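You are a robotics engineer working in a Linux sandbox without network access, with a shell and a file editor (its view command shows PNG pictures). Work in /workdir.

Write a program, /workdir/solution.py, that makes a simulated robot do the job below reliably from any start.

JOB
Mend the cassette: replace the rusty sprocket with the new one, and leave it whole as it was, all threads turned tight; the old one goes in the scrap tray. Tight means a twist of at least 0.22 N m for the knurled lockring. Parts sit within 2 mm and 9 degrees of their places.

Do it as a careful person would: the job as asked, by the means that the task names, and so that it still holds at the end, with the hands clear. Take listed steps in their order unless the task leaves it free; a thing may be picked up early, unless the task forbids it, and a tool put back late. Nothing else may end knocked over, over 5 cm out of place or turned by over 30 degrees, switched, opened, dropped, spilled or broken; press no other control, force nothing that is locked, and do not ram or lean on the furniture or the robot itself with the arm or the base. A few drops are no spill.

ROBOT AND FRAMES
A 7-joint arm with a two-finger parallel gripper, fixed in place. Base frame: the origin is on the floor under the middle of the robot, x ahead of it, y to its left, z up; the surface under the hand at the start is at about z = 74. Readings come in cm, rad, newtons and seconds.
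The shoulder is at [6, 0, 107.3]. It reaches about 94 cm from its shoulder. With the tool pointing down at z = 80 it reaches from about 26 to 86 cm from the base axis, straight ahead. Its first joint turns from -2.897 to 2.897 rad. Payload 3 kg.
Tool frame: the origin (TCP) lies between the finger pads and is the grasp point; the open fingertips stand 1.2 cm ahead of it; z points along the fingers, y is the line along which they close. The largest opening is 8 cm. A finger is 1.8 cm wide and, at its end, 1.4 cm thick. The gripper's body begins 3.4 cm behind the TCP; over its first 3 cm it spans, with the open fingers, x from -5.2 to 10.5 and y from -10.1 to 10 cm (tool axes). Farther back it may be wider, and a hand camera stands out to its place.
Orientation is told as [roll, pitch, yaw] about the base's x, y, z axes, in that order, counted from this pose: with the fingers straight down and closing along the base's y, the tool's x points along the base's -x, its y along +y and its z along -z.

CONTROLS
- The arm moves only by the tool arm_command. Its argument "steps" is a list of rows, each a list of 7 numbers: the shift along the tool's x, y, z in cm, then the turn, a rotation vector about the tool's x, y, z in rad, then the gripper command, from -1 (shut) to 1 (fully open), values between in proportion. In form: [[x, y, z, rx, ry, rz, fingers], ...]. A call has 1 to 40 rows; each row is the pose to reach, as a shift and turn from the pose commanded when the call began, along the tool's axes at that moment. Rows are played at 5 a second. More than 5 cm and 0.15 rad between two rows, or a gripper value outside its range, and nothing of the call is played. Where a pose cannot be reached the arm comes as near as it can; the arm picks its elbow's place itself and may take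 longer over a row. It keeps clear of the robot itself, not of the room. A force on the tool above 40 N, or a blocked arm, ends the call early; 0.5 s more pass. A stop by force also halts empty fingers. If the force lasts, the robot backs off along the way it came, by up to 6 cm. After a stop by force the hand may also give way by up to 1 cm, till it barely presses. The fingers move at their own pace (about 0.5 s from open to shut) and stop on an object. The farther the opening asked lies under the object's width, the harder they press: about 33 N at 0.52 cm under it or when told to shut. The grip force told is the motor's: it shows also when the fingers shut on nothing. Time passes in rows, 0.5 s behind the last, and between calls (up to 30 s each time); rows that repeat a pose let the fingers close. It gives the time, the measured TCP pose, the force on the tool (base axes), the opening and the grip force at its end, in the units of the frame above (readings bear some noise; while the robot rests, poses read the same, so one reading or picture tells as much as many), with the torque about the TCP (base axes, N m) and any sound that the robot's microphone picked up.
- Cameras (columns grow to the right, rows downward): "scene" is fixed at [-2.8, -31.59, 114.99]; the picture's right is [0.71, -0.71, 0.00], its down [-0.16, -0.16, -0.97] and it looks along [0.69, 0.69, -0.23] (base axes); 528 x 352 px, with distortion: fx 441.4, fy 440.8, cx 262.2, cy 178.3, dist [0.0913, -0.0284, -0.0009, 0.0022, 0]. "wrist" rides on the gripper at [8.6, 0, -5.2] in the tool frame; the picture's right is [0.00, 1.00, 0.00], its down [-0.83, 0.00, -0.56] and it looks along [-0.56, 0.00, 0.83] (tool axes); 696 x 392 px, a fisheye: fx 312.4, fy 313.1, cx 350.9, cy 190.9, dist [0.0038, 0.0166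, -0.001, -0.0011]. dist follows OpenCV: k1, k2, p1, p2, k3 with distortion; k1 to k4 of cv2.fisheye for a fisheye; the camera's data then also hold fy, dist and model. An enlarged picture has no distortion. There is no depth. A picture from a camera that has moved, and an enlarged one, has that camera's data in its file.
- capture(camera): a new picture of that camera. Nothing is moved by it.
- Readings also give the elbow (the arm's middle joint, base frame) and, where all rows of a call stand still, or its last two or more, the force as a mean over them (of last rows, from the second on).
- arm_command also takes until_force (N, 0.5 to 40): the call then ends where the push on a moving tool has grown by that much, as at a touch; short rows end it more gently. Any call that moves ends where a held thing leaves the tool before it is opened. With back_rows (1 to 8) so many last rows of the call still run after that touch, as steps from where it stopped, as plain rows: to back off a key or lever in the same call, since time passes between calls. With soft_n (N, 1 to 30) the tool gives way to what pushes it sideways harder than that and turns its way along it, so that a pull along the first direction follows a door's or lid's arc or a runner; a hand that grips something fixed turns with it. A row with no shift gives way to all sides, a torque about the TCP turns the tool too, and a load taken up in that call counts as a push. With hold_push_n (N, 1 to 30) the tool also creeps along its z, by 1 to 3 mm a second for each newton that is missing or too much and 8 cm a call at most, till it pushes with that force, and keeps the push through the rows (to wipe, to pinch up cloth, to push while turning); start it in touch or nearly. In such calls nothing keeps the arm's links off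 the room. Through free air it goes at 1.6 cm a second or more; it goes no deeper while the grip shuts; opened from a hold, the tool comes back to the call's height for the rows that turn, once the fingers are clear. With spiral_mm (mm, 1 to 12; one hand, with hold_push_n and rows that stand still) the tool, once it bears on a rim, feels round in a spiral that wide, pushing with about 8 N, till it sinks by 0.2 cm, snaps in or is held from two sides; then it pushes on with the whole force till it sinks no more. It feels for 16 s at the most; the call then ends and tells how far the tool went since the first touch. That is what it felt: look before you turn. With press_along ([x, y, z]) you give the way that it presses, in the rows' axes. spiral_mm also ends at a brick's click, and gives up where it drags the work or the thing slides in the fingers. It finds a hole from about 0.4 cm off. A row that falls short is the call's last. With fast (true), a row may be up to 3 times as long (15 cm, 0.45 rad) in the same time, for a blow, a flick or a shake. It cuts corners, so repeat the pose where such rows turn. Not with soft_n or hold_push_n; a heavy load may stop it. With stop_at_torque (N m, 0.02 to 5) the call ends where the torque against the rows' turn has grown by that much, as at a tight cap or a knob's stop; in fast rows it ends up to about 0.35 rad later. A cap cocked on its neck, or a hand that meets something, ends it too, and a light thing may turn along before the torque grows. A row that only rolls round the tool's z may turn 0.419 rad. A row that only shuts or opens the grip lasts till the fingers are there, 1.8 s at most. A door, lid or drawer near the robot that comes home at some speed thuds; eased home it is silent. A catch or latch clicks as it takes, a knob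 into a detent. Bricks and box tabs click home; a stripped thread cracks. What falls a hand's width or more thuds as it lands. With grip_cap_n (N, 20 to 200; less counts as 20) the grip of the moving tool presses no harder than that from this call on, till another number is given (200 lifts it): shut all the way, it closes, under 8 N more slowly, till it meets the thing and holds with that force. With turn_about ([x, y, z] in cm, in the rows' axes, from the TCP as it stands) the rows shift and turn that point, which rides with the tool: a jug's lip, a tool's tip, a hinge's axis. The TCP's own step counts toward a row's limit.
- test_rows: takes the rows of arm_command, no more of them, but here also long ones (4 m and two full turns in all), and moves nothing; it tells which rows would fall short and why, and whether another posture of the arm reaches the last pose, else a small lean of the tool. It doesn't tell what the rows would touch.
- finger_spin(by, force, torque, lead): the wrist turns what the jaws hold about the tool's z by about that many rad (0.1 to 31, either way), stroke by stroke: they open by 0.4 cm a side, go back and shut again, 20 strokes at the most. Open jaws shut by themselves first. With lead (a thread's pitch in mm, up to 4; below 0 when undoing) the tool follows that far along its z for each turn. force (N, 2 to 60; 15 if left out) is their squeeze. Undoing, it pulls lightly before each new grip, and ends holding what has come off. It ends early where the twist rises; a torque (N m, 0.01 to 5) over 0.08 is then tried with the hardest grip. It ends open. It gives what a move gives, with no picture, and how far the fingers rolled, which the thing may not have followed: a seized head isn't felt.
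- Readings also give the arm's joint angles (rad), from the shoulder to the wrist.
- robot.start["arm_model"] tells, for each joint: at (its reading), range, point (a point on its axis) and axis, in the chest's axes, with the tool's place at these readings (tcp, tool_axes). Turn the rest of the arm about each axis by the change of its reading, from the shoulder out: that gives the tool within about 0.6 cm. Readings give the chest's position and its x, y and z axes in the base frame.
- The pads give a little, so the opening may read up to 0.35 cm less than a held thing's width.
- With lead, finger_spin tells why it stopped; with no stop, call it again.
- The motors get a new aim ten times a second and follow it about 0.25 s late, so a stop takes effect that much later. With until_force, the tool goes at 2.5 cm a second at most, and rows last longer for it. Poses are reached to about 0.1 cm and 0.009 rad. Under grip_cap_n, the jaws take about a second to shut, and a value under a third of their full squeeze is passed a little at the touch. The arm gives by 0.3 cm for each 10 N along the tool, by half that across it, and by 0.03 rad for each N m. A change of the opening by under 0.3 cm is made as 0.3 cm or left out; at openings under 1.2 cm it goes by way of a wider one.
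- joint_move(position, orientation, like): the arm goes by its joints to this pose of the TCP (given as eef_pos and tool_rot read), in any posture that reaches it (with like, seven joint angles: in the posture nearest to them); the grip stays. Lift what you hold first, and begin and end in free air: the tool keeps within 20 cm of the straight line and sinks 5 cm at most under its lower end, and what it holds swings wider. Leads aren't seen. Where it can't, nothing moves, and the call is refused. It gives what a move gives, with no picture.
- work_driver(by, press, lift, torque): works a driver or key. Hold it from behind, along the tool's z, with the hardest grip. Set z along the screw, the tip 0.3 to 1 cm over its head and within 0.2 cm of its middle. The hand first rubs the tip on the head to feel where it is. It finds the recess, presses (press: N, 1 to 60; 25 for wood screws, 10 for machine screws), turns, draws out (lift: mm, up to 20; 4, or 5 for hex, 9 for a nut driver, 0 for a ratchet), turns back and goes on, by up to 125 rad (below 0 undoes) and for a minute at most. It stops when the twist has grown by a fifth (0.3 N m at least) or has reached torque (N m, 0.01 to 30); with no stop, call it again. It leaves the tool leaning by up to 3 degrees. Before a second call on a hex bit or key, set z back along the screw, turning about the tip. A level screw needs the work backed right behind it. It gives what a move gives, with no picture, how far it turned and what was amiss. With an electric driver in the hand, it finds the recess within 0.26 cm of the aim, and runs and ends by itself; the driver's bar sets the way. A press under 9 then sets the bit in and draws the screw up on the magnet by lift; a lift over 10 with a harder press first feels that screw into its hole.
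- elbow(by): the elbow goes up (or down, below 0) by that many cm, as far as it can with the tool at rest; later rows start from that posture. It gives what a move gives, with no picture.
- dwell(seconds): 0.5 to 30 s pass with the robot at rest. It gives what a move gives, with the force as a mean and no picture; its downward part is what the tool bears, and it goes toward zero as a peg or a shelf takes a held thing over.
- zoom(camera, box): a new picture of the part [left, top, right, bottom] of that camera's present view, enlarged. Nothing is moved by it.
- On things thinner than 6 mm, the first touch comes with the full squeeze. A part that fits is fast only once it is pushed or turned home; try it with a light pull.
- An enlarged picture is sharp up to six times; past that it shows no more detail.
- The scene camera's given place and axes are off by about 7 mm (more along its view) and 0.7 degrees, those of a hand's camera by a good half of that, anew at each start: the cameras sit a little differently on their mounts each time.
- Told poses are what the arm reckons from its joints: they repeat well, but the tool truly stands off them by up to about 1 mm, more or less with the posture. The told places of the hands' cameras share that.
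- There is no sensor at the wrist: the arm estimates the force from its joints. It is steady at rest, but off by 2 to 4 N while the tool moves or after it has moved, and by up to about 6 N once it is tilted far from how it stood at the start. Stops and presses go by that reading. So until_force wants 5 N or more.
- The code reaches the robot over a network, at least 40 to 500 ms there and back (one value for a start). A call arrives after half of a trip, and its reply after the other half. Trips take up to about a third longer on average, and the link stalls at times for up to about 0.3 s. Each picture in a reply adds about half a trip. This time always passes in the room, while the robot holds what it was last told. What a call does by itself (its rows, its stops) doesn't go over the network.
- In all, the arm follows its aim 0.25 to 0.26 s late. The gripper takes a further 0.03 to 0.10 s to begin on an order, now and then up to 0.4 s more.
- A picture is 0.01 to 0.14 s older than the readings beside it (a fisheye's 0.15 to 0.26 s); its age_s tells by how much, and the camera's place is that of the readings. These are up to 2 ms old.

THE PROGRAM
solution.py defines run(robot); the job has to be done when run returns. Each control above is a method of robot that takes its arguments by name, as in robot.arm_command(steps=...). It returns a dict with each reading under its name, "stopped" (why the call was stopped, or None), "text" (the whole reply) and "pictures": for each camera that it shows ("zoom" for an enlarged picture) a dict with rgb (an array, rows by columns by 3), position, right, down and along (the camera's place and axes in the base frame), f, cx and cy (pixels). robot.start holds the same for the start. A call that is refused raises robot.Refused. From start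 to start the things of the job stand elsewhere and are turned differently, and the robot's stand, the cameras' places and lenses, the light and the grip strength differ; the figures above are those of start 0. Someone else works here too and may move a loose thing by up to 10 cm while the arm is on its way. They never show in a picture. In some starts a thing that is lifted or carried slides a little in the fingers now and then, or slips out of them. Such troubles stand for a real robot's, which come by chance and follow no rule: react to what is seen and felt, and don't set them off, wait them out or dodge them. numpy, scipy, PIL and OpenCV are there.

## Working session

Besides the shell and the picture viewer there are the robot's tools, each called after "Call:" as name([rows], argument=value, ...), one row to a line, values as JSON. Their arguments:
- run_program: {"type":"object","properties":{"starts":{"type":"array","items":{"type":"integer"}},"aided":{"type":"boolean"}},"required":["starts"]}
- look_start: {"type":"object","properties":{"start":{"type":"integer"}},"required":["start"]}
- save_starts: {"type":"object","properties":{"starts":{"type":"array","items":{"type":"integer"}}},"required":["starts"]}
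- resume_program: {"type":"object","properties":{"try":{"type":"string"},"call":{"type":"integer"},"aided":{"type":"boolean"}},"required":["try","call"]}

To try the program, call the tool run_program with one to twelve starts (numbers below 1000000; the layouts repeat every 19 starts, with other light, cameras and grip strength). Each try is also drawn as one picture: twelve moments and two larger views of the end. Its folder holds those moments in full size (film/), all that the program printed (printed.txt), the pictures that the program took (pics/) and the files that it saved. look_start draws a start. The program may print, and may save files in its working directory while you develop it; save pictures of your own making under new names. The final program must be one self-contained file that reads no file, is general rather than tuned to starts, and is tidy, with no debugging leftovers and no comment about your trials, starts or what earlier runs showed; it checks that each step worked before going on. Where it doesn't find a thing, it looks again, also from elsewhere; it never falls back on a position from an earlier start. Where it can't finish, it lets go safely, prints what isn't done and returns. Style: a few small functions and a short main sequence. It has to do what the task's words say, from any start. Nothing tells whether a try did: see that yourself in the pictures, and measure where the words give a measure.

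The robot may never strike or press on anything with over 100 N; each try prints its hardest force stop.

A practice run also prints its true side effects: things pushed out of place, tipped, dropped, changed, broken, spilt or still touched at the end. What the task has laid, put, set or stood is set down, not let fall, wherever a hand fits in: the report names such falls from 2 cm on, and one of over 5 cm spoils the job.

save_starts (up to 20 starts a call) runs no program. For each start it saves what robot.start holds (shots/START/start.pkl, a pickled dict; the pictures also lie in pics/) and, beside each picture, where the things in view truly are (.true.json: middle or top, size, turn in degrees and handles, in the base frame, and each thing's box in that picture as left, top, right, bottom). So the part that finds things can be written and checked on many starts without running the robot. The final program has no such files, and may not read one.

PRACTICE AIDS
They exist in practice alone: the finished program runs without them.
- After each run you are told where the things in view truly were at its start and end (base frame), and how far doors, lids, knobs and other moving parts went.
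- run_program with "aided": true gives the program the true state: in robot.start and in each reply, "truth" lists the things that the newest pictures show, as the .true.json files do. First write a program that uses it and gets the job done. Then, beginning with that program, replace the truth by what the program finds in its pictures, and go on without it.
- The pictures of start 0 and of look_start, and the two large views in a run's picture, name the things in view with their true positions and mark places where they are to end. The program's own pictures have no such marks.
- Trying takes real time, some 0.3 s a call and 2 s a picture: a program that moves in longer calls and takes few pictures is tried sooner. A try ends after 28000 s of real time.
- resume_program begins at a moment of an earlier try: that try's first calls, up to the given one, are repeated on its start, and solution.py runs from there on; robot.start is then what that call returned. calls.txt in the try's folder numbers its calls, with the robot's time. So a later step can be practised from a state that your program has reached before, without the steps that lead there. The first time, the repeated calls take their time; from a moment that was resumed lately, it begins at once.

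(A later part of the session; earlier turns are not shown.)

```bash
cd /workdir/dev; cat p2_arm.py; cat p9_log.py; cat mk.sh ed.py
```

```text
# ---------------------------------------------------------------- moving

def heading(pose):
    """The tool's yaw, counted so that the wrist's stop lies where the count wraps round."""
    return wrap(pose.yaw - np.pi / 2) + np.pi / 2


def within_reach(point):
    out = (point - SHOULDER) * FLAT
    return point - out * max(0, 1 - (REACH - 1) / span(out))


class Arm:
    """Moves the tool to poses in the base frame (upright means fingers down) and takes the pictures."""

    def __init__(self, robot):
        self.robot, self.state = robot, robot.start
        self.jaws = 8.0
        self.mount = np.zeros(6)
        self.cast = colour_cast(robot.start["pictures"]["wrist"])
        self.last_look = robot.start["pictures"]["wrist"], self.pose

    @property
    def pose(self):
        return Pose(np.array(self.state["eef_pos"]), Rot.from_euler("xyz", self.state["tool_rot"]))

    def can_turn_to(self, pose):
        low, high = self.robot.start["arm_model"]["range"][6]
        return low + 0.3 < self.state["joint angles"][6] + heading(self.pose) - heading(pose) < high - 0.3

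    def holds(self, part):
        return self.jaws == 0 and -0.55 < self.state["opening"] - part.width < 0.1

    def play(self, shifts, turns, **options):
        """Play rows of shifts and turns given in base axes. True if something stopped them."""
        into_tool = (self.pose.rot * FINGERS_DOWN).inv()
        rows = np.c_[into_tool.apply(shifts), into_tool.apply(turns), np.full(len(shifts), self.jaws / 4 - 1)]
        self.state = self.robot.arm_command(steps=rows.tolist(), **options)
        return self.state["stopped"] is not None

    def move(self, goal, step=3.0, rest=0, **options):
        """Go straight to the pose. True if the tool got there."""
        here = self.pose
        shift, turn = goal.at - here.at, (goal.rot * here.rot.inv()).as_rotvec()
        if abs(heading(goal) - heading(here)) > 3:
            halfway = upright(here.at + shift / 2, (heading(goal) + heading(here)) / 2)
            return self.move(halfway, step, **options) and self.move(goal, step, rest, **options)
        count = int(min(max(np.linalg.norm(shift) / step, np.linalg.norm(turn) / 0.14) + 1, 40 - rest))
        share = np.minimum(np.arange(1, count + rest + 1) / count, 1)[:, None]
        stopped = self.play(share * shift, share * turn, **options)
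        return not stopped and np.linalg.norm(goal.at - self.pose.at) < 1

    def settle(self, goal, within):
        for _ in range(4):
            if abs(goal.at - self.pose.at).max() > within:
                self.move(goal)

    def lower(self, goal, force=6, step=0.1):
        """Go down gently. True if the tool met something on the way."""
        return not self.move(goal, step, until_force=force)

    def wiggle(self, radius, twist):
        """Circle and twist a little under a light push."""
        t = np.linspace(0, 1, 17)[1:, None]
        swell = np.minimum(1, 4 * np.minimum(t, 1 - t))
        self.play(radius * swell * np.c_[np.cos(2 * TURN * t), np.sin(2 * TURN * t), 0 * t],
                  twist * swell * np.sin(3 * TURN * t) * UP, hold_push_n=5)

    def set_jaws(self, opening):
        self.jaws = min(opening, 8.0)
        self.play(np.zeros((2, 3)), np.zeros((2, 3)))

    def spin(self, by, **options):
        """Screw down, or below 0 undo, what lies between the fingers. Gives why that stopped."""
        self.state = self.robot.finger_spin(by=by, lead=float(np.copysign(THREAD_PITCH_MM, by)), force=40, **options)
        self.jaws = 0 if self.state["gripper_force"] > 5 else self.state["opening"]
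        return self.state["stopped"] or ""

    def view(self, picture):
        return View({**picture, "rgb": picture["rgb"] / self.cast}, self.mount)

    def look(self):
        self.last_look = self.robot.capture(camera="wrist")["pictures"]["wrist"], self.pose
        return self.view(self.last_look[0])

    def look_at(self, point, half):
        """An enlarged picture of everything within `half` of the point."""
        picture, then = self.last_look
        uv = View(picture, self.mount).project((then * self.pose.inv()).apply(point + circle(half).points))
        size = np.array(picture["rgb"].shape[1::-1])
        low = np.clip(uv.min(0) - 5, 0, size - 40)
        box = [int(v) for v in (*low, *np.clip(uv.max(0) + 5, low + 40, size))]
        return self.view(self.robot.zoom(camera="wrist", box=box)["pictures"]["zoom"])




# ======== development logging
import time as _time
def _f(v):
    if isinstance(v, Pose): return f'<{np.round(v.at,2).tolist()} y{np.degrees(v.yaw):.1f} t{np.degrees(v.tilt):.1f} s{v.score:.2f}>'
    if isinstance(v, Part): return v.name
    if isinstance(v, (np.ndarray, float)): return str(np.round(v, 5 if np.size(v) == 6 else 3).tolist())
    if isinstance(v, (tuple, list)): return '(' + ', '.join(map(_f, v)) + ')'
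    if isinstance(v, (str, int, bool, np.bool_)) or v is None: return str(v)
    return getattr(v, '__name__', '.')
_D = [0]; _N = [0, 0.0]
def _p(s): print(f'{_N[0]:4d} {_N[1]:6.1f} ' + ' ' * _D[0] + s)
def _trace(f, enter):
    def g(*a, **k):
        if enter: _p(f'{f.__name__} ' + ' '.join(_f(x) for x in a[1:]))
        _D[0] += 1
        try: r = f(*a, **k)
        except Retry as e:
            if not hasattr(e, 'told'): e.told = 1; _p(f'!! {type(e).__name__} in {f.__name__}: {e}')
            raise
        finally: _D[0] -= 1
        if r is not None and f.__name__ != 'see_lying': _p(f'{f.__name__} -> {_f(r)}')
        return r
    g.__name__ = f.__name__
    return g
for _n, _v in list(vars(Job).items()):
    if callable(_v) and not isinstance(_v, staticmethod) and _n not in ('__init__', 'free_spot', 'level', 'go', 'travel', 'seat', 'guesses', 'hand_for', 'hand_over_hub', 'attempt', 'draw_off', 'release', 'take', 'find', 'line_up', 'press_home'):
        setattr(Job, _n, _trace(_v, _n not in ('see_held', 'see_hub', 'touch')))
for _n in ('locate', 'mount_from', 'spot_lockring', 'spot_tray', ):
    if _n in globals(): globals()[_n] = _trace(globals()[_n], False)
_m = match
def match(view, part, around, radius, *a):
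    r = _m(view, part, around, radius, *a)
    if radius > 10: _p('match -> ' + _f(r))
    return r
class _Rob:
    def __init__(s, r): s.r = r; s.start = r.start; s.Refused = r.Refused; s.seen = {}
    def __getattr__(s, n):
        def call(**k):
            o = getattr(s.r, n)(**k); _N[0] += 1; _N[1] = o.get('time_s', _N[1])
            if 'eef_pos' in o and n not in ('capture', 'zoom'):
                extra = [l.split('; the commanded')[0] for l in o['text'].split('\n') if not l.startswith(('chest', 'elbow', 'joint', 'time', 'eef', 'tool_rot', 'wrist', 'torque', 'opening', 'gripper', 'mean'))]
                _p(f"   . {n if n != 'arm_command' else len(k['steps'])} {({a: b for a, b in k.items() if a != 'steps'}) or ''} {o['eef_pos']} {o['tool_rot']} F{o['wrist_force']} Tz{o['torque'][2]} op{o['opening']} g{o['gripper_force']} {' | '.join(extra)}")
            for t in o.get('truth', []) if n in ('capture', 'zoom') else []:
                key = (t.get('centre'), t.get('yaw'), t.get('tilt')); old = s.seen.get(t['name'])
                if 'centre' in t and 'board' not in t['name'] and (old is None or abs(np.subtract(key[0], old[0])).max() > .15 or abs((key[1] or 0) - (old[1] or 0)) > 1.5 or abs((key[2] or 0) - (old[2] or 0)) > 1.5): s.seen[t['name']] = key; _p(f"   # {t['name']} {key}")
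            return o
        return call
_run = run
def run(robot):
    import sys, traceback
    out, sys.stdout = sys.stdout, open('log.txt', 'w', buffering=1)
    try: _run(_Rob(robot))
    except BaseException: traceback.print_exc(file=sys.stdout); print('CRASH', traceback.format_exc()[-300:], file=out)
    finally: sys.stdout.close(); sys.stdout = out
    print(''.join(l[:150].rstrip() + '\n' for l in open('log.txt') if not l[:4].strip().isdigit())[:500], _N)
#!/bin/bash
cd /workdir/dev; cat p1_vision.py p2_arm.py p3_job.py "$@" > ../solution.py; python3 -m py_compile ../solution.py
class F:
    def __init__(s,n): s.n='/workdir/dev/'+n; s.s=open(s.n).read()
    def rep(s,a,b):
        assert s.s.count(a)==1,(a,s.s.count(a)); s.s=s.s.replace(a,b); open(s.n,'w').write(s.s)
    def cut(s,a,b,t):
        i=s.s.index(a); j=s.s.index(b,i) if b else len(s.s); s.s=s.s[:i]+t+s.s[j:]; open(s.n,'w').write(s.s)
V,A,J,G=F('p1_vision.py'),F('p2_arm.py'),F('p3_job.py'),F('p9_log.py')
```

```bash
cd /workdir/dev; cat p3_job.py
```

```text
# ---------------------------------------------------------------- the job

SEEN = 0.56                   # the least score of a part that is really there
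CARRY, INSPECT = 4.0, 7.0     # heights of the tool over the lockring's place
GAP = 0.25                    # between a lined-up part and the freehub's rim
TWIST = 0.4                   # N m
STATIONS = np.array([[-12, 0, CARRY], [-8, -24, CARRY], [-10, 22, CARRY], [-30, 0, CARRY]])
ANY_HEIGHT = (0, 0.4, -0.4, 0.8, -0.8, 1.2, -1.2, 1.6, -1.6, 2.0, -2.0)
ANY_TILT = (0, 0.3, -0.3, 0.3j, -0.3j)
LEANS = np.radians([0, 5, 10, 15, 20, 25, 30, -10, -20])
ATTEMPTS = 8


class Job:
    def __init__(self, robot, parts):
        self.arm, self.parts = Arm(robot), parts
        self.hub = None           # the top of the tight lockring, turned like the axle's nut
        self.stack_yaw = None     # how the sprockets are turned on the hub
        self.grasp = None         # the held part's pose in the tool's axes
        self.bad_grips = []       # tool poses at which a grip has failed
        self.close_view = None    # the newest picture of a lying part

    def level(self, point, height):
        return point * FLAT + UP * (self.hub.at[2] + height)

    def seat(self, part):
        return upright(self.level(self.hub.at, part.seat), self.stack_yaw if part.teeth else 0)

    def go(self, goal, **options):
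        if not self.arm.move(goal, **options):
            raise Retry(self.arm.state["stopped"] or "the hand did not get where it was sent")

    def travel(self, goal):
        """Draw back along the fingers to a height that clears the cassette, cross over and go in carefully."""
        here, clear = self.arm.pose, self.hub.at[2] + CARRY
        change = goal.inv() * here
        if span(change.at) > 0.5 or change.rot.magnitude() > 0.05:
            for end in (here, goal):
                if end.at[2] < clear - 2.5:
                    self.go(end.raised((clear - end.at[2]) / end.axis[2]))
        if goal.at[2] < clear - 2.5:
            self.go(goal, step=0.5, rest=2, until_force=12)
        else:
            self.go(goal, rest=2)

    def touch(self, expected, opening):
        """The height at which the fingertips, going down near the expected pose, meet something."""
        start = expected + UP * (FINGERTIP + 0.7)
        self.go(start, step=1)
        self.arm.set_jaws(opening)
        if not self.arm.lower(start + UP * -1.8, force=5, step=0.08):
            raise Retry("the fingertips met nothing")
        height = self.arm.pose.at[2] - FINGERTIP
        self.go(Pose(self.level(start.at, CARRY), start.rot), step=1)
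        return height

    # -- measuring the hub

    def find_hub(self):
        arm = self.arm
        views = (View(picture) for picture in reversed(arm.robot.start["pictures"].values()))
        middle = next((m for m in map(spot_lockring, views) if m is not None), None)
        for bearing in (0.5, 0, -0.5, 1):
            if middle is None:
                self.go(upright(SHOULDER + about_z(bearing).apply([45, 0, 12]), bearing), rest=2)
                middle = spot_lockring(arm.look())
        if middle is not None:
            self.go(upright(middle + [-8, 0, 16]), rest=2)
            middle = spot_lockring(arm.look())
        if middle is None:
            raise Retry("the lockring is not in sight")
        self.hub = upright(middle)

    def measure_hub(self, ring):
        """Look at the lockring from all round and touch it: that gives its place and the camera's."""
        self.find_hub()
        views, poses = [], []
        for *offset, yaw in ((-2, 0, 11, 0), (-5, 6, 7, 0), (0, -6, 7, 0), (0, 0, 9, 1.4),
                             (0, 0, 9, 2.8), (0, 0, 3, 2.8), (0, 0, 3, 1.4), (0, 0, 3, 0)):
            self.go(upright(self.hub.at + offset, yaw), rest=2)
            views.append(self.arm.look_at(self.hub.at, 3.5))
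            poses.append(locate(views[-1], ring, self.hub, 2.5, (0, -0.5, 0.5, -1, 1)))
            self.hub.at = self.level(poses[0].at, 0)
        top = self.touch(upright(mount_from(views, poses, self.hub.at[2])[1]), opening=2.0)
        self.arm.mount, self.hub.at, misfit = mount_from(views, poses, top)
        if misfit > 0.03:
            raise Retry("the views of the lockring disagree")

    def see_hub(self):
        """Measure the open hub again, since the vice has some play in its cleats."""
        view = self.arm.look_at(self.level(self.hub.at, RIM), 2.6)
        fits = [refine(view, FREEHUB, self.hub.turned(0.21 * k), free=(1, 1, 0, 0, 0, 1)) for k in range(-2, 3)]
        pose = max(fits, key=lambda p: p.score)
        if pose.score > 0.45:
            self.hub = pose
        return pose

    def read_splines(self, top_sprocket):
        pose = self.see_lying(top_sprocket, upright(self.level(self.hub.at, top_sprocket.seat)))
        if pose is None:
            raise Retry("the top sprocket is not in sight")
        self.stack_yaw = pose.yaw

    # -- finding parts

    def see_lying(self, part, guess):
        """Look closely for the part near the guess, then from right above. Gives its pose or None."""
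        hand = self.hand_for(part, guess)
        above = upright(within_reach(self.level(guess.at + [7, 0, 0], INSPECT)))
        for viewpoint in (hand.raised(6.5), above) if hand else (above,):
            self.travel(viewpoint)
            view = self.close_view = self.arm.look_at(guess.at, part.width / 2 + 4)
            pose = locate(view, part, guess, 2.5, ANY_HEIGHT, ANY_TILT)
            twins = [other for other in self.parts if other is not part and other.teeth == part.teeth]
            if pose.score > max([SEEN] + [locate(view, twin, pose, 0.5).score for twin in twins]):
                return pose
        return None

    def guesses(self, part):
        """Where the part was left, then whatever looks like it from one station after the other."""
        taken = [other.pose.at for other in self.parts if other is not part and not other.mounted and other.pose]
        if part.pose:
            yield part.pose
        for station in self.hub.at + STATIONS:
            self.travel(upright(within_reach(station)))
            view = self.arm.look()
            planes = [upright(self.level(station + [10, 0, 0], floor + part.height), self.stack_yaw or 0)
                      for floor in (VICE, RAILS, MAT, TABLE)]
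            best = max((match(view, part, plane, 24, 0.1, taken) for plane in planes), key=lambda p: p.score)
            if best.score > 0.45 and span(best.at - SHOULDER) < REACH + 3:
                taken.append(best.at)
                yield best
        yield upright(self.level(self.hub.at, part.seat / 2))

    def find(self, part):
        for guess in self.guesses(part):
            pose = self.see_lying(part, guess)
            if pose:
                part.pose = pose
                return pose
        raise Retry(f"the {part.name} is not in sight")

    def find_tray(self):
        """Go over the scrap tray, with the fingers closing along its long side."""
        for station in self.hub.at + STATIONS[[1, 0, 2, 3]]:
            self.travel(upright(within_reach(station)))
            for _ in range(3):
                tray = spot_tray(self.arm.look(), self.hub.at)
                if tray is None:
                    break
                place = upright(tray.at + UP * TRAY_FLOOR, wrap(tray.yaw - np.pi / 2 - 0.8, np.pi) + 0.8)
                if tray.score and span(tray.at - self.arm.pose.at) < 2:
                    return place
                self.travel(Pose(within_reach(self.level(tray.at, CARRY)), place.rot))
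        raise Retry("the scrap tray is not in sight")

    def see_held(self, part):
        """Measure how the part sits in the fingers now."""
        guess = self.arm.pose * self.grasp
        view = self.arm.look_at(guess.at, part.width / 2 + 1)
        pose = locate(view, part, guess, 1.2, tilts=ANY_TILT)
        if not self.arm.holds(part) or pose.score < SEEN or pose.tilt > 0.2:
            raise Retry(f"the {part.name} does not sit well in the fingers")
        self.grasp = self.arm.pose.inv() * pose
        return self.grasp

    # -- handling parts

    def hand_for(self, part, pose, view=None):
        """The tool's pose for taking the part by two flats of its rim, leaning where room is short; or None."""
        def cost(choice):
            lean, hand = choice
            lying = hand.at[2] < self.hub.at[2] - 5
            clutter = finger_clutter(view, part, hand) if view and lying else 0
            slope = abs(hand.rot.apply([0, 1, 0])[2])
            home = hand.turned(self.stack_yaw - pose.yaw if part.teeth and lying else 0)
            failures = sum(span(hand.at - f.at) < 1.5 and abs(wrap(hand.yaw - f.yaw)) < 0.2 for f in self.bad_grips)
            return (abs(heading(hand) - 0.02) + 12 * abs(lean) + 3 * hand.tilt + 8 * clutter + 5 * failures
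                    + 30 * max(0, slope - 0.04) + 3 * (not self.arm.can_turn_to(home)))

        choices = [(lean, pose.turned(k * HALF_SPLINE) * part.grip(lean)) for k in range(18) for lean in LEANS]
        choices = [(lean, hand) for lean, hand in choices if hand.tilt < 0.7 and self.arm.can_turn_to(hand)
                   and clearance(hand, self.hub.at) > 0.7]
        return min(choices, key=cost)[1] if choices else None

    def grip(self, part, pose):
        hand = self.hand_for(part, pose, self.close_view)
        if hand is None:
            raise Retry(f"the hand has no room at the {part.name}")
        self.bad_grips.append(hand)
        self.arm.jaws = part.width + 0.9
        self.travel(hand.raised(1.5))
        if not self.arm.lower(hand, force=8, step=0.3):
            self.arm.settle(hand, 0.06)
        if self.arm.pose.at[2] > hand.at[2] + 0.25:
            raise Retry(f"the fingers met something beside the {part.name}")
        self.arm.set_jaws(0)
        self.grasp = hand.inv() * pose
        if not self.arm.holds(part):
            self.release(part)
            raise Retry(f"the fingers missed the {part.name}")
        return self.bad_grips.pop()

    def take(self, part):
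        """Take the part off the hub or up from where it lies."""
        if part.mounted:
            self.travel(upright(self.level(self.hub.at, INSPECT)))
        if part.mounted and part.teeth:
            self.see_hub()
        hand = self.grip(part, self.seat(part) if part.mounted else self.find(part))
        if not part.teeth and span(hand.at - self.hub.at) < 0.3:
            self.unscrew(part, hand.at)
        part.mounted = False
        self.draw_off()

    def unscrew(self, ring, grip_point):
        for _ in range(6):
            self.arm.spin(-10)
            if self.arm.holds(ring):
                return
            self.go(upright(grip_point, self.arm.pose.yaw))
        raise Retry("the lockring does not come off")

    def draw_off(self):
        """Rise slowly as long as the hand is down on the hub."""
        here = self.arm.pose
        if span(here.at - self.hub.at) < 3 and here.at[2] < self.hub.at[2] + 1.8:
            self.go(Pose(self.level(here.at, 2.0), here.rot), step=0.25, until_force=25)

    def release(self, part):
        self.arm.set_jaws(max(part.width + 0.5, self.arm.state["opening"] + 0.4))
        self.go(self.arm.pose.raised(3), step=1)

    def set_down(self, part, place):
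        """Lower the held part till it bears on the surface at this place, and let go."""
        hand = place + (UP * part.height - place.rot.apply(self.grasp.at))
        self.travel(hand.raised(0.7 + part.width / 2 * np.sin(self.grasp.tilt)))
        if not self.arm.lower(hand.raised(-0.8), force=5):
            raise Retry(f"nothing bears the {part.name}")
        part.pose = upright(place.at + UP * part.height, (hand * self.grasp).yaw)
        self.release(part)

    def free_spot(self, part, near, radius, yaws):
        """Look at the mat from over a point. Gives the free place there that is nearest to the robot, or None."""
        self.travel(upright(self.level(near, CARRY), yaws[0]))
        view = self.arm.look()
        for yaw in yaws:
            places = spot_free_mat(view, part, yaw, self.hub.at)
            places = places[span(places - near) < radius]
            for place in places[np.argsort(span(places - SHOULDER))]:
                if clearance(upright(place + UP * FINGERTIP, yaw), self.hub.at) > 2:
                    return upright(place, yaw)
        return None

    def park(self, part):
        for station in self.hub.at + STATIONS:
            place = self.free_spot(part, within_reach(station), 20, (0, np.pi / 2))
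            place = place and self.free_spot(part, place.at, 3, (place.yaw,))
            if place:
                return self.set_down(part, place)
        raise Retry("there is no free place on the mat")

    def empty_hand(self, part):
        """After a mishap: lay the part down if it is still held, else note where it went and draw back."""
        here = self.arm.pose
        if self.arm.holds(part) and not part.mounted:
            self.draw_off()
            return self.park(part)
        if self.arm.jaws == 0 and not part.mounted:
            floor = part.seat / 2 if span(here.at - self.hub.at) < 2.5 else MAT + part.height
            part.pose = upright(self.level(here.at, floor), (here * self.grasp).yaw)
        self.release(part)

    # -- the steps

    def lay_aside(self, part):
        self.take(part)
        self.park(part)

    def in_tray(self, part):
        guess = self.find_tray() + UP * part.height
        pose = locate(self.arm.look_at(guess.at, 7), part, guess, 3, ANY_HEIGHT[:3])
        return pose.score > SEEN

    def scrap(self, part):
        if part.mounted or not self.in_tray(part):
            self.take(part)
            place = self.find_tray()
            self.see_held(part)
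            self.set_down(part, place)
            if not self.in_tray(part):
                raise Retry(f"the {part.name} is not in the tray")

    def hand_over_hub(self, part):
        """The tool's pose that holds the part just over the rim, as near to its old turn as the wrist allows."""
        yaw = self.stack_yaw if part.teeth else (self.arm.pose * self.grasp).yaw
        goal = upright(self.level(self.hub.at, RIM + GAP + part.height), yaw)
        hands = [goal.turned(2 * HALF_SPLINE * k) * self.grasp.inv() for k in (0, 1, -1, 2, -2)]
        return next(filter(self.arm.can_turn_to, hands), hands[0])

    def line_up(self, part):
        self.travel(upright(self.level(self.hub.at, INSPECT), self.hand_over_hub(part).yaw))
        self.see_hub()
        self.see_held(part)
        self.go(self.hand_over_hub(part), step=1, rest=2)
        self.see_held(part)
        hand = self.hand_over_hub(part)
        self.arm.settle(hand, 0.035)
        return hand

    def slide_on(self, part):
        self.take(part)
        hand = self.line_up(part)
        seated = hand + UP * (part.seat - part.height - RIM - GAP)
        for radius in (0, 0.08, 0.12, 0.16):
            if radius:
                self.arm.wiggle(radius, 0.04)
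            self.arm.lower(Pose(self.arm.pose.at * FLAT + UP * (seated.at[2] - 0.4), hand.rot))
            if not self.arm.holds(part):
                raise Retry(f"the {part.name} has left the fingers")
            if self.arm.pose.at[2] < seated.at[2] + 0.2:
                return self.press_home(part, hand.yaw)
        raise Retry(f"the {part.name} does not slide on")

    def press_home(self, part, yaw):
        self.arm.set_jaws(part.width + 0.5)
        part.pose = self.seat(part)
        if abs(self.touch(upright(part.pose.at, yaw), opening=4.1) - part.pose.at[2]) > 0.15:
            raise Retry(f"the {part.name} is not in its seat")
        part.mounted = True

    def screw_on(self, ring):
        self.take(ring)
        if not self.arm.lower(self.line_up(ring) + UP * -1.0) or not self.arm.holds(ring):
            raise Retry("the lockring does not meet its thread")
        ring.mounted = True
        if not any("torque" in self.arm.spin(30, torque=TWIST) for _ in range(4)):
            raise Retry("the lockring does not get tight")
        if abs(self.touch(upright(self.hub.at, self.arm.pose.yaw), opening=2.0) - self.hub.at[2]) > 0.15:
            raise Retry("the lockring is not down in its seat")

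    def attempt(self, step, part):
        """Do the step, afresh after each mishap. True if it got done."""
        for attempt in range(ATTEMPTS + 1):
            try:
                if attempt:
                    self.empty_hand(part)
                if attempt < ATTEMPTS:
                    step(part)
                    return True
            except (Retry, self.arm.robot.Refused) as mishap:
                print(f"{step.__name__}, {part.name}: {mishap}")
        return False


def run(robot):
    ring, stack = lockring(), [sprocket(teeth) for teeth in range(11, 16)]
    rusty, new = sprocket(16, "rusty sprocket", rusty=True), sprocket(16, "new sprocket")
    new.mounted = False
    job = Job(robot, [ring, *stack, rusty, new])
    steps = [(job.measure_hub, ring), (job.lay_aside, ring), (job.read_splines, stack[0]),
             *[(job.lay_aside, part) for part in stack], (job.scrap, rusty),
             *[(job.slide_on, part) for part in [new, *reversed(stack)]], (job.screw_on, ring), (job.scrap, rusty)]
    while steps and job.attempt(*steps[0]):
        steps.pop(0)
    for step, part in steps:
        print(f"Not done: {step.__name__}, {part.name}")
```

```bash
cd /workdir/dev; ./mk.sh p9_log.py; cat tools.py; cat r2.py r3.py; cat lg.sh; nproc; free -g
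```

```text
import sys, re, json, glob, pickle, time
exec(open('/workdir/dev/p1_vision.py').read())
def pic(run, n):
    f = glob.glob(f'/workdir/runs/{run}/pics/{n:03d}_*.png')[-1]; c = json.load(open(f[:-3] + 'json'))
    c = {k: np.array(v) if isinstance(v, list) else v for k, v in c.items()}; c['rgb'] = cv2.imread(f)[..., ::-1].copy(); return c
def mount(run):
    l = [x for x in open(f'/workdir/runs/{run}/log.txt') if 'mount_from' in x][-1]
    return [np.array(v) for v in eval(l.split('->')[1])]
def sh(p): return f'{p.at.round(3)} yaw {np.degrees(p.yaw):.1f} tilt {np.degrees(p.tilt):.1f} sc {p.score:.2f}'
def draw(v, outline, pose, im=None, col=(0, 255, 255)):
    im = v.cam['rgb'][..., ::-1].copy() if im is None else im
    for p in v.project(pose.at + pose.rot.apply(outline.points)): cv2.circle(im, tuple(p.round().astype(int)), 1, col, -1)
    return im
def sheet(ims, cols, sz=600, name='/workdir/v1.png'):
    out = []
    for m in ims:
        k = sz / max(m.shape[:2]); m = cv2.resize(m, None, fx=k, fy=k, interpolation=cv2.INTER_AREA); out.append(m[:sz, :sz])
    h = max(m.shape[0] for m in out); out = [np.pad(m, ((0, h - m.shape[0]), (0, sz - m.shape[1]), (0, 0))) for m in out]
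    while len(out) % cols: out.append(out[0] * 0)
    cv2.imwrite(name, np.vstack([np.hstack(out[i:i + cols]) for i in range(0, len(out), cols)]))
def L(p): return pickle.load(open(f'/workdir/runs/{p}.pkl', 'rb'))
def shot(run, call):
    """picture of call number (as in calls.txt)"""
    L_ = [(int(l.split()[0]), l.split()[3]) for l in open(f'/workdir/runs/{run}/calls.txt') if l[0].isdigit() and l.split()[3] in ('zoom', 'capture')]
    P_ = sorted(int(f.split('/')[-1].split('_')[0]) for f in glob.glob(f'/workdir/runs/{run}/pics/*.png'))
    return pic(run, P_[[c for c, _ in L_].index(call) - len(L_)])
M29 = np.array([0.44012, 0.05305, 0.31559, -0.00022, 0.00084, 0.00292]); H29 = np.array([74.6, 31.406, 91.75])


def setup(robot, mount, hub, lying):
    robot.start = {**robot.start, **robot.dwell(seconds=0.5), **robot.capture(camera="wrist"), "arm_model": {"range": [[-2.897, 2.897]] * 7}}
    ring, stack = lockring(), [sprocket(teeth) for teeth in range(11, 16)]
    rusty, new = sprocket(16, "rusty sprocket", True), sprocket(16, "new sprocket")
    new.mounted = False
    job = Job(robot, [ring, *stack, rusty, new])
    job.arm.mount = np.array(mount); job.hub = upright(np.array(hub)); job.stack_yaw = -1.566
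    for p, xy in zip(job.parts, lying):
        p.pose = upright(np.array([*xy, hub[2] + MAT + p.height]), -1.745 * (p.teeth > 0)); p.mounted = False
    return job


WORD = {0: 'lockring', 11: 'eleven', 12: 'twelve', 13: 'thirteen', 14: 'fourteen', 15: 'fifteen', 16: 'new'}
def truth(robot, job, part):
    t = [t for t in robot.capture(camera='scene')['truth'] if WORD[part.teeth] in t['name']]
    return t and ((np.array(t[0]['centre']) - job.hub.at).round(1).tolist(), t[0]['tilt'])


def drop(robot, job, part, at, vel, height=CARRY):
    at, vel = job.hub.at + [*at, height], np.array([*vel, 0.0])
    job.travel(upright(at - 3 * vel, 0.17))
    into = (job.arm.pose.rot * FINGERS_DOWN).inv()
    rows = [[*into.apply(vel * min(i, 4)), 0, 0, 0, -1 if i < 2 else 1] for i in range(1, 7)]
    job.arm.state = robot.arm_command(steps=rows); job.arm.set_jaws(0)
    t = truth(robot, job, part)
    job.empty_hand(part); n = _N[0]
    ok = job.attempt(job.take, part)
    if ok:
        try: job.travel(upright(job.hub.at + STATIONS[0]))
        except Retry as e: ok = False; print(e)
    print('DROP', part.teeth, (at - job.hub.at).round(1).tolist(), vel[:2].tolist(), '->', t, ok, _N[0] - n, 'then', truth(robot, job, part))
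    return ok


def run(robot):
    job = setup(robot, [0.44012, 0.05305, 0.31559, -0.00022, 0.00084, 0.00292], [74.6, 31.406, 91.75], [(61.4, 18.1), (61.8, 25.1), (61.9, 32.4), (65.3, 32.2)])
    ring, s11, s12, s13 = job.parts[:4]
    print('first', job.attempt(job.take, s13))
    parts = [s13, s12, s11, job.parts[-1]]
    for at, vel, h in [((0, 0), (0, 0), 2), ((0.1, 0.1), (0, 0), 7), ((-8, 0), (-2.5, 0), 4), ((-7, -4), (0, 0), 4), ((-5, 12), (0, 0), 4), ((-6, 0), (-2.5, 0), 4), ((-6, 0), (2.5, 0), 6),
                       ((0, -9), (0, 0), 4), ((-4, 0), (-2.5, 0), 4), ((-0.8, 0), (0, 0), 4), ((-2, 0), (-2.5, 0), 4), ((-3, -2), (2, 1), 6), ((-7, -19), (0, 0), 4)]:
        if not drop(robot, job, parts[0], at, vel, h):
            parts.pop(0)
            if not parts or not job.attempt(job.take, parts[0]): break
#!/bin/bash
grep -v "  \. [0-9]*  \[.*g[0-9.]* $" /workdir/runs/$1/log.txt | sed 's/stopped in row \([0-9]*\): the force on the tool changed by as much as was asked/TOUCH\1/; s/-tooth sprocket/T/; s/until_force/uf/' | cut -c1-${2:-190}
2
               total        used        free      shared  buff/cache   available
Mem:               3           0           3           0           0           3
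Swap:              0           0           0
```

Call:
run_program(starts=[0,1,2,4,5,6], aided=true)

```text
start 0: the program ran to its end; ended at 360 s after 169 calls; force stops 0; side effects: none; picture: runs/018_start0/film.png
truly, at the start (base frame, cm): new sprocket middle [70.6, 14.4, 76.4], turned -90.0 degrees; fifteen tooth sprocket middle [64.6, 31.4, 88.9], turned -90.0 degrees; fourteen tooth sprocket middle [64.6, 31.4, 89.4], turned -90.0 degrees; thirteen tooth sprocket middle [64.6, 31.4, 89.8], turned -90.0 degrees; twelve tooth sprocket middle [64.6, 31.4, 90.3], turned -90.0 degrees; eleven tooth sprocket middle [64.6, 31.4, 90.8], turned -90.0 degrees; knurled lockring middle [64.6, 31.4, 91.2], turned -90.0 degrees; rusty sprocket middle [64.6, 31.4, 88.4], turned -90.0 degrees; scrap tray top [57.6, 7.4, 75.8], turned 90.0 degrees; rear hub in its axle vice middle [64.6, 31.4, 83.7], turned -90.0 degrees
truly, at the end (base frame, cm): new sprocket middle [70.6, 14.4, 76.4], turned -90.0 degrees; fifteen tooth sprocket middle [64.5, 31.5, 88.9], turned -90.0 degrees; fourteen tooth sprocket middle [55.1, 41.8, 75.6], turned -103.0 degrees; thirteen tooth sprocket middle [52.2, 40.0, 76.0], turned -100.0 degrees; twelve tooth sprocket middle [52.0, 32.3, 75.6], turned -100.0 degrees; eleven tooth sprocket middle [51.7, 24.9, 75.6], turned -100.0 degrees; knurled lockring middle [51.4, 18.1, 76.0], turned 96.0 degrees; rusty sprocket middle [64.5, 31.5, 88.4], turned -90.0 degrees; scrap tray top [57.6, 7.4, 75.8], turned 90.0 degrees; rear hub in its axle vice middle [64.6, 31.4, 83.7], turned -90.0 degrees; cassette work board middle [64.6, 31.4, 75.1], turned -90.0 degrees; cassette leaflet middle [92.4, 30.8, 87.3],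 turned -91.0 degrees; scrap tray middle [57.6, 7.4, 76.8], turned -90.0 degrees
lay_aside, 14-tooth sprocket: the fingers missed the 14-tooth sprocket
lay_aside, 14-tooth sprocket: the fingers missed the 14-tooth sprocket
lay_aside, 14-tooth sprocket: the fingers missed the 14-tooth sprocket
lay_aside, 14-tooth sprocket: the fingers missed the 14-tooth sprocket
lay_aside, 14-tooth sprocket: the fingers missed the 14-tooth sprocket
lay_aside, 14-tooth sprocket: the fingers missed the 14-tooth sprocket
lay_aside, 14-tooth sprocket: the fingers missed the 14-tooth sprocket
lay [169, 359.7]

start 1: the program ran to its end; ended at 1032 s after 429 calls; force stops 1, the hardest at 48 N; side effects: none; picture: runs/018_start1/film.png
truly, at the start (base frame, cm): new sprocket middle [70.6, 14.4, 76.4], turned -90.0 degrees; fifteen tooth sprocket middle [64.6, 31.4, 88.9], turned -90.0 degrees; fourteen tooth sprocket middle [64.6, 31.4, 89.4], turned -90.0 degrees; thirteen tooth sprocket middle [64.6, 31.4, 89.8], turned -90.0 degrees; twelve tooth sprocket middle [64.6, 31.4, 90.3], turned -90.0 degrees; eleven tooth sprocket middle [64.6, 31.4, 90.8], turned -90.0 degrees; knurled lockring middle [64.6, 31.4, 91.2], turned -90.0 degrees; rusty sprocket middle [64.6, 31.4, 88.4], turned -90.0 degrees; scrap tray top [57.6, 7.4, 75.8], turned 90.0 degrees
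truly, at the end (base frame, cm): new sprocket middle [64.6, 31.4, 88.4], turned -89.0 degrees; fifteen tooth sprocket middle [64.6, 31.4, 88.9], turned -89.0 degrees; fourteen tooth sprocket middle [64.6, 31.4, 89.4], turned -89.0 degrees; thirteen tooth sprocket middle [64.6, 31.4, 89.8], turned -89.0 degrees; twelve tooth sprocket middle [64.6, 31.4, 90.3], turned -89.0 degrees; eleven tooth sprocket middle [64.6, 31.4, 90.8], turned -89.0 degrees; knurled lockring middle [64.6, 31.4, 91.2], turned 77.0 degrees; rusty sprocket middle [57.4, 7.0, 76.0], turned -100.0 degrees; scrap tray top [57.4, 6.9, 75.8], turned 89.0 degrees; scrap tray middle [57.4, 6.9, 76.8], turned -91.0 degrees; rear hub in its axle vice middle [64.6, 31.4, 83.7], turned -90.0 degrees; cassette work board middle [64.6, 31.4, 75.1], turned -90.0 degrees; cassette leaflet middle [92.0, 32.7, 87.3], turned -90.0 degrees
slide_on, new sprocket: stopped in row 7: the held thing left the tool; the commanded pose is now the measured one
slide_on, new sprocket: stopped in row 35: the force on the tool changed by as much as was asked; the commanded pose now lies on the row's line, as fa
slide_on, new sprocket: the fingers met something beside the new sprocket
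slide_on, new sprocket: the fingers missed the new sprocket
slide_on, new sprocket: the fingers met something beside the new sprocket
slide_on, new sprocket: th [429, 1031.4]

start 2: the program ran to its end; ended at 374 s after 177 calls; force stops 0; side effects: none; picture: runs/018_start2/film.png
truly, at the start (base frame, cm): new sprocket middle [75.6, 4.4, 76.4], turned -90.0 degrees; fifteen tooth sprocket middle [69.6, 21.4, 88.9], turned -90.0 degrees; fourteen tooth sprocket middle [69.6, 21.4, 89.4], turned -90.0 degrees; thirteen tooth sprocket middle [69.6, 21.4, 89.8], turned -90.0 degrees; twelve tooth sprocket middle [69.6, 21.4, 90.3], turned -90.0 degrees; eleven tooth sprocket middle [69.6, 21.4, 90.8], turned -90.0 degrees; knurled lockring middle [69.6, 21.4, 91.2], turned -90.0 degrees; rusty sprocket middle [69.6, 21.4, 88.4], turned -90.0 degrees; scrap tray top [62.6, -2.6, 75.8], turned 90.0 degrees; rear hub in its axle vice middle [69.6, 21.4, 83.7], turned -90.0 degrees
truly, at the end (base frame, cm): new sprocket middle [75.6, 4.4, 76.4], turned -90.0 degrees; fifteen tooth sprocket middle [69.6, 21.4, 88.9], turned -90.0 degrees; fourteen tooth sprocket middle [57.2, 30.2, 75.6], turned -100.0 degrees; thirteen tooth sprocket middle [57.2, 30.2, 76.1], turned -100.0 degrees; twelve tooth sprocket middle [57.0, 22.5, 75.6], turned -101.0 degrees; eleven tooth sprocket middle [56.9, 15.0, 75.6], turned -100.0 degrees; knurled lockring middle [56.4, 8.0, 76.0], turned 98.0 degrees; rusty sprocket middle [69.6, 21.4, 88.4], turned -90.0 degrees; scrap tray top [62.6, -2.6, 75.8], turned 90.0 degrees; rear hub in its axle vice middle [69.6, 21.4, 83.7], turned -90.0 degrees; cassette work board middle [69.6, 21.4, 75.1], turned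 -90.0 degrees; cassette leaflet middle [96.7, 20.0, 87.3], turned -90.0 degrees; scrap tray middle [62.6, -2.6, 76.8], turned -90.0 degrees
lay_aside, 14-tooth sprocket: the fingers missed the 14-tooth sprocket
lay_aside, 14-tooth sprocket: the fingers missed the 14-tooth sprocket
lay_aside, 14-tooth sprocket: the fingers missed the 14-tooth sprocket
lay_aside, 14-tooth sprocket: the fingers missed the 14-tooth sprocket
lay_aside, 14-tooth sprocket: the fingers missed the 14-tooth sprocket
lay_aside, 14-tooth sprocket: the fingers missed the 14-tooth sprocket
lay_aside, 14-tooth sprocket: the fingers missed the 14-tooth sprocket
lay [177, 374.3]

start 4: the program ran to its end; ended at 787 s after 326 calls; force stops 1, the hardest at 56 N; side effects: none; picture: runs/018_start4/film.png
truly, at the start (base frame, cm): new sprocket middle [70.6, 9.4, 76.4], turned -90.0 degrees; fifteen tooth sprocket middle [64.6, 26.4, 88.9], turned -90.0 degrees; fourteen tooth sprocket middle [64.6, 26.4, 89.4], turned -90.0 degrees; thirteen tooth sprocket middle [64.6, 26.4, 89.8], turned -90.0 degrees; twelve tooth sprocket middle [64.6, 26.4, 90.3], turned -90.0 degrees; eleven tooth sprocket middle [64.6, 26.4, 90.8], turned -90.0 degrees; knurled lockring middle [64.6, 26.4, 91.2], turned -90.0 degrees; rusty sprocket middle [64.6, 26.4, 88.4], turned -90.0 degrees; scrap tray top [57.6, 2.4, 75.8], turned 90.0 degrees
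truly, at the end (base frame, cm): new sprocket middle [64.6, 26.5, 88.4], turned -90.0 degrees; fifteen tooth sprocket middle [64.6, 26.5, 88.9], turned -90.0 degrees; fourteen tooth sprocket middle [64.6, 26.5, 89.4], turned -90.0 degrees; thirteen tooth sprocket middle [64.6, 26.4, 89.8], turned -90.0 degrees; twelve tooth sprocket middle [64.6, 26.4, 90.3], turned -90.0 degrees; eleven tooth sprocket middle [64.6, 26.4, 90.8], turned -90.0 degrees; knurled lockring middle [64.6, 26.4, 91.2], turned 79.0 degrees; rusty sprocket middle [57.4, 2.0, 76.0], turned -101.0 degrees; scrap tray top [57.4, 1.9, 75.8], turned 89.0 degrees; scrap tray middle [57.4, 1.9, 76.8], turned -91.0 degrees; rear hub in its axle vice middle [64.6, 26.4, 83.7], turned -90.0 degrees; cassette work board middle [64.6, 26.4, 75.1], turned -90.0 degrees; cassette leaflet middle [92.2, 25.2, 87.3], turned -91.0 degrees
slide_on, 14-tooth sprocket: the 14-tooth sprocket does not sit well in the fingers
 [326, 786.1]

start 5: the program ran to its end; ended at 789 s after 294 calls; force stops 0; side effects: none; picture: runs/018_start5/film.png
truly, at the start (base frame, cm): new sprocket middle [70.6, 14.4, 76.4], turned -90.0 degrees; fifteen tooth sprocket middle [64.6, 31.4, 88.9], turned -90.0 degrees; fourteen tooth sprocket middle [64.6, 31.4, 89.4], turned -90.0 degrees; thirteen tooth sprocket middle [64.6, 31.4, 89.8], turned -90.0 degrees; twelve tooth sprocket middle [64.6, 31.4, 90.3], turned -90.0 degrees; eleven tooth sprocket middle [64.6, 31.4, 90.8], turned -90.0 degrees; knurled lockring middle [64.6, 31.4, 91.2], turned -90.0 degrees; rusty sprocket middle [64.6, 31.4, 88.4], turned -90.0 degrees; scrap tray top [57.6, 7.4, 75.8], turned 90.0 degrees; scrap tray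 middle [57.6, 7.4, 76.8], turned -90.0 degrees
truly, at the end (base frame, cm): new sprocket middle [64.6, 31.4, 88.4], turned -89.0 degrees; fifteen tooth sprocket middle [64.6, 31.5, 88.9], turned -89.0 degrees; fourteen tooth sprocket middle [64.6, 31.5, 89.4], turned -89.0 degrees; thirteen tooth sprocket middle [64.6, 31.4, 89.8], turned -89.0 degrees; twelve tooth sprocket middle [64.6, 31.5, 90.3], turned -90.0 degrees; eleven tooth sprocket middle [64.6, 31.4, 90.8], turned -90.0 degrees; knurled lockring middle [64.6, 31.4, 91.2], turned 74.0 degrees; rusty sprocket middle [57.5, 7.2, 76.0], turned -100.0 degrees; scrap tray top [57.5, 7.1, 75.8], turned 89.0 degrees; scrap tray middle [57.5, 7.1, 76.8], turned -91.0 degrees; rear hub in its axle vice middle [64.6, 31.4, 83.7], turned -90.0 degrees; cassette work board middle [64.6, 31.4, 75.1], turned -90.0 degrees; cassette leaflet middle [92.6, 28.3, 87.3], turned -89.0 degrees
 [294, 788.2]

start 6: the program ran to its end; ended at 884 s after 336 calls; force stops 0; side effects: none; picture: runs/018_start6/film.png
truly, at the start (base frame, cm): new sprocket middle [70.6, 14.4, 76.4], turned -90.0 degrees; fifteen tooth sprocket middle [64.6, 31.4, 88.9], turned -90.0 degrees; fourteen tooth sprocket middle [64.6, 31.4, 89.4], turned -90.0 degrees; thirteen tooth sprocket middle [64.6, 31.4, 89.8], turned -90.0 degrees; twelve tooth sprocket middle [64.6, 31.4, 90.3], turned -90.0 degrees; eleven tooth sprocket middle [64.6, 31.4, 90.8], turned -90.0 degrees; knurled lockring middle [64.6, 31.4, 91.2], turned -90.0 degrees; rusty sprocket middle [64.6, 31.4, 88.4], turned -90.0 degrees; scrap tray top [57.6, 7.4, 75.8], turned 90.0 degrees; scrap tray middle [57.6, 7.4, 76.8], turned -90.0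 degrees
truly, at the end (base frame, cm): new sprocket middle [64.6, 31.5, 88.4], turned -90.0 degrees; fifteen tooth sprocket middle [64.6, 31.5, 88.9], turned -90.0 degrees; fourteen tooth sprocket middle [64.6, 31.5, 89.4], turned -90.0 degrees; thirteen tooth sprocket middle [64.6, 31.4, 89.8], turned -90.0 degrees; twelve tooth sprocket middle [64.6, 31.4, 90.3], turned -90.0 degrees; eleven tooth sprocket middle [64.6, 31.5, 90.8], turned -90.0 degrees; knurled lockring middle [64.6, 31.4, 91.2], turned 76.0 degrees; rusty sprocket middle [57.7, 7.4, 76.0], turned -81.0 degrees; scrap tray top [57.6, 7.4, 75.8], turned 90.0 degrees; scrap tray middle [57.6, 7.4, 76.8], turned -90.0 degrees; rear hub in its axle vice middle [64.6, 31.4, 83.7], turned -90.0 degrees; cassette work board middle [64.6, 31.4, 75.1], turned -90.0 degrees; cassette leaflet middle [92.5, 29.5, 87.3], turned -92.0 degrees
scrap, rusty sprocket: stopped in row 7: the held thing left the tool; the commanded pose is now the measured one
slide_on, 13-tooth sprocket: the 13-tooth sprocket does not sit well in the fingers
 [336, 882.3]
```

```bash
cd /workdir/dev; ./lg.sh 018_start0 200 | grep -n "lay_aside 13T" ; ./lg.sh 018_start0 200 | sed -n '/lay_aside 13T/,$p' | head -70
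```

```text
72:  72  210.7 lay_aside 13T
  72  210.7 lay_aside 13T
  75  214.4      # twelve tooth sprocket ([52.0, 32.3, 75.6], -100.0, 0)
  75  214.4  see_hub -> <[64.52, 31.51, 91.77] y2.3 t0.0 s0.80>
  75  214.4  grip 13T <[64.52, 31.51, 90.12] y-89.7 t0.0 s0.00>
  77  218.3      . 9 {'uf': 12} [64.55, 31.58, 92.42] [0.002, 0.005, 0.183] F[0.4, -0.2, 0.0] Tz0.16 op6.43 g0.0 
  78  219.9      . 5 {'uf': 8} [64.51, 31.48, 90.95] [-0.001, -0.005, 0.183] F[-0.6, 1.8, 0.2] Tz0.04 op6.43 g0.0 
  79  221.1  grip -> <[64.52, 31.51, 90.95] y10.3 t0.0 s0.00>
  80  224.1     . 12 {'uf': 25} [64.49, 31.47, 93.82] [0.0, -0.005, 0.183] F[-0.1, 0.5, -3.3] Tz-0.14 op5.32 g33.5 
  80  224.1  park 13T
  82  226.1      # fourteen tooth sprocket ([52.6, 31.5, 94.1], -101.0, 0)
  82  226.1      # thirteen tooth sprocket ([52.6, 31.5, 94.6], -101.0, 0)
  84  227.8      # fourteen tooth sprocket ([52.1, 40.2, 94.2], -101.0, 1)
  84  227.8      # thirteen tooth sprocket ([52.1, 40.2, 94.7], -101.0, 1)
  84  227.8   set_down 13T <[52.12, 40.11, 75.42] y0.0 t0.0 s0.00>
  85  236.4       . 39 {'uf': 12} [52.18, 40.04, 77.48] [0.002, 0.004, -0.002] F[0.1, 1.6, 0.1] Tz0.15 op5.32 g33.3 heard: thud
  86  238.3       . 16 {'uf': 5} [52.21, 40.07, 77.18] [0.0, -0.007, -0.002] F[0.1, 2.1, 1.2] Tz0.16 op5.32 g32.9 TOUCH7
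  88  240.7 lay_aside 14T
  91  244.7      # fourteen tooth sprocket ([55.1, 41.8, 75.6], -103.0, 0)
  91  244.7      # thirteen tooth sprocket ([52.2, 40.0, 76.0], -100.0, 9)
  91  244.7  see_hub -> <[64.53, 31.51, 91.77] y-1.2 t0.0 s0.78>
  91  244.7  grip 14T <[64.53, 31.51, 89.64] y-89.7 t0.0 s0.00>
  93  248.8      . 10 {'uf': 12} [64.62, 31.48, 92.0] [-0.005, 0.003, 0.18] F[-0.3, 2.2, 0.1] Tz0.01 op6.82 g0.1 
  94  250.6      . 6 {'uf': 8} [64.51, 31.52, 90.51] [0.0, -0.004, 0.18] F[-0.1, 1.9, -0.6] Tz0.01 op6.82 g0.1 
  97  254.3   !! Retry in grip: the fingers missed the 14T
lay_aside, 14T: the fingers missed the 14-tooth sprocket
  97  254.3 empty_hand 14T
  99  256.7 lay_aside 14T
 101  258.1  see_hub -> <[64.51, 31.47, 91.77] y-2.7 t0.0 s0.78>
 101  258.1  grip 14T <[64.51, 31.47, 89.64] y-89.7 t0.0 s0.00>
 103  262.2      . 10 {'uf': 12} [64.55, 31.47, 91.92] [-0.005, -0.001, -0.168] F[-1.8, 1.6, 0.3] Tz0.14 op6.79 g0.1 
 104  263.8      . 5 {'uf': 8} [64.45, 31.47, 90.45] [0.004, 0.0, -0.173] F[-1.6, 2.8, 0.0] Tz0.02 op6.79 g0.0 
 107  267.5   !! Retry in grip: the fingers missed the 14T
lay_aside, 14T: the fingers missed the 14-tooth sprocket
 107  267.5 empty_hand 14T
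 109  270.1 lay_aside 14T
 111  271.5  see_hub -> <[64.55, 31.48, 91.77] y-2.1 t0.0 s0.79>
 111  271.5  grip 14T <[64.55, 31.48, 89.64] y-89.7 t0.0 s0.00>
 113  276.0      . 10 {'uf': 12} [64.54, 31.47, 92.0] [0.0, -0.002, 0.527] F[1.4, 0.9, -0.4] Tz0.12 op6.8 g0.0 
 114  277.8      . 6 {'uf': 8} [64.56, 31.48, 90.49] [0.0, -0.002, 0.527] F[0.4, 1.4, 1.3] Tz0.13 op6.8 g0.0 
 117  281.6   !! Retry in grip: the fingers missed the 14T
lay_aside, 14T: the fingers missed the 14-tooth sprocket
 117  281.6 empty_hand 14T
 119  284.0 lay_aside 14T
 121  285.8  see_hub -> <[64.52, 31.5, 91.77] y-1.0 t0.0 s0.78>
 121  285.8  grip 14T <[64.52, 31.5, 89.64] y-89.7 t0.0 s0.00>
 123  290.2      . 10 {'uf': 12} [64.46, 31.5, 91.96] [-0.002, -0.002, -0.515] F[0.3, 2.3, 0.0] Tz0.13 op6.79 g0.1 
 124  291.8      . 5 {'uf': 8} [64.49, 31.48, 90.51] [0.0, 0.007, -0.523] F[-1.4, 0.7, 0.4] Tz0.09 op6.79 g0.1 
 127  295.4   !! Retry in grip: the fingers missed the 14T
lay_aside, 14T: the fingers missed the 14-tooth sprocket
 127  295.4 empty_hand 14T
 129  297.9 lay_aside 14T
 131  299.6  see_hub -> <[64.55, 31.5, 91.77] y-0.8 t0.0 s0.79>
 131  299.6  grip 14T <[64.55, 31.5, 89.64] y-89.7 t0.0 s0.00>
 133  304.7      . 10 {'uf': 12} [64.53, 31.49, 91.91] [-0.004, 0.004, 0.878] F[0.2, 1.4, -0.4] Tz0.1 op6.8 g0.0 
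 134  306.3      . 5 {'uf': 8} [64.53, 31.54, 90.51] [0.006, 0.003, 0.878] F[0.0, -0.7, 1.5] Tz0.01 op6.8 g0.0 
 137  310.1   !! Retry in grip: the fingers missed the 14T
lay_aside, 14T: the fingers missed the 14-tooth sprocket
 137  310.1 empty_hand 14T
 139  312.4 lay_aside 14T
 141  314.9  see_hub -> <[64.54, 31.49, 91.77] y-1.1 t0.0 s0.78>
 141  314.9  grip 14T <[64.54, 31.49, 89.64] y-89.7 t0.0 s0.00>
 143  319.9      . 10 {'uf': 12} [64.52, 31.51, 92.05] [0.007, -0.002, -0.866] F[0.2, 1.0, -0.6] Tz0.05 op6.8 g0.1 
 144  321.7      . 6 {'uf': 8} [64.5, 31.53, 90.42] [-0.004, -0.001, -0.866] F[-0.5, 3.2, 1.4] Tz0.11 op6.8 g0.2 
 147  325.3   !! Retry in grip: the fingers missed the 14T
lay_aside, 14T: the fingers missed the 14-tooth sprocket
 147  325.3 empty_hand 14T
 149  327.7 lay_aside 14T
 151  330.1  see_hub -> <[64.54, 31.49, 91.77] y-1.2 t0.0 s0.80>
 151  330.1  grip 14T <[64.54, 31.49, 89.64] y-89.7 t0.0 s0.00>
 153  335.5      . 10 {'uf': 12} [64.49, 31.5, 91.99] [-0.001, 0.002, 1.229] F[1.0, 2.4, 0.0] Tz0.08 op6.8 g0.1 
```

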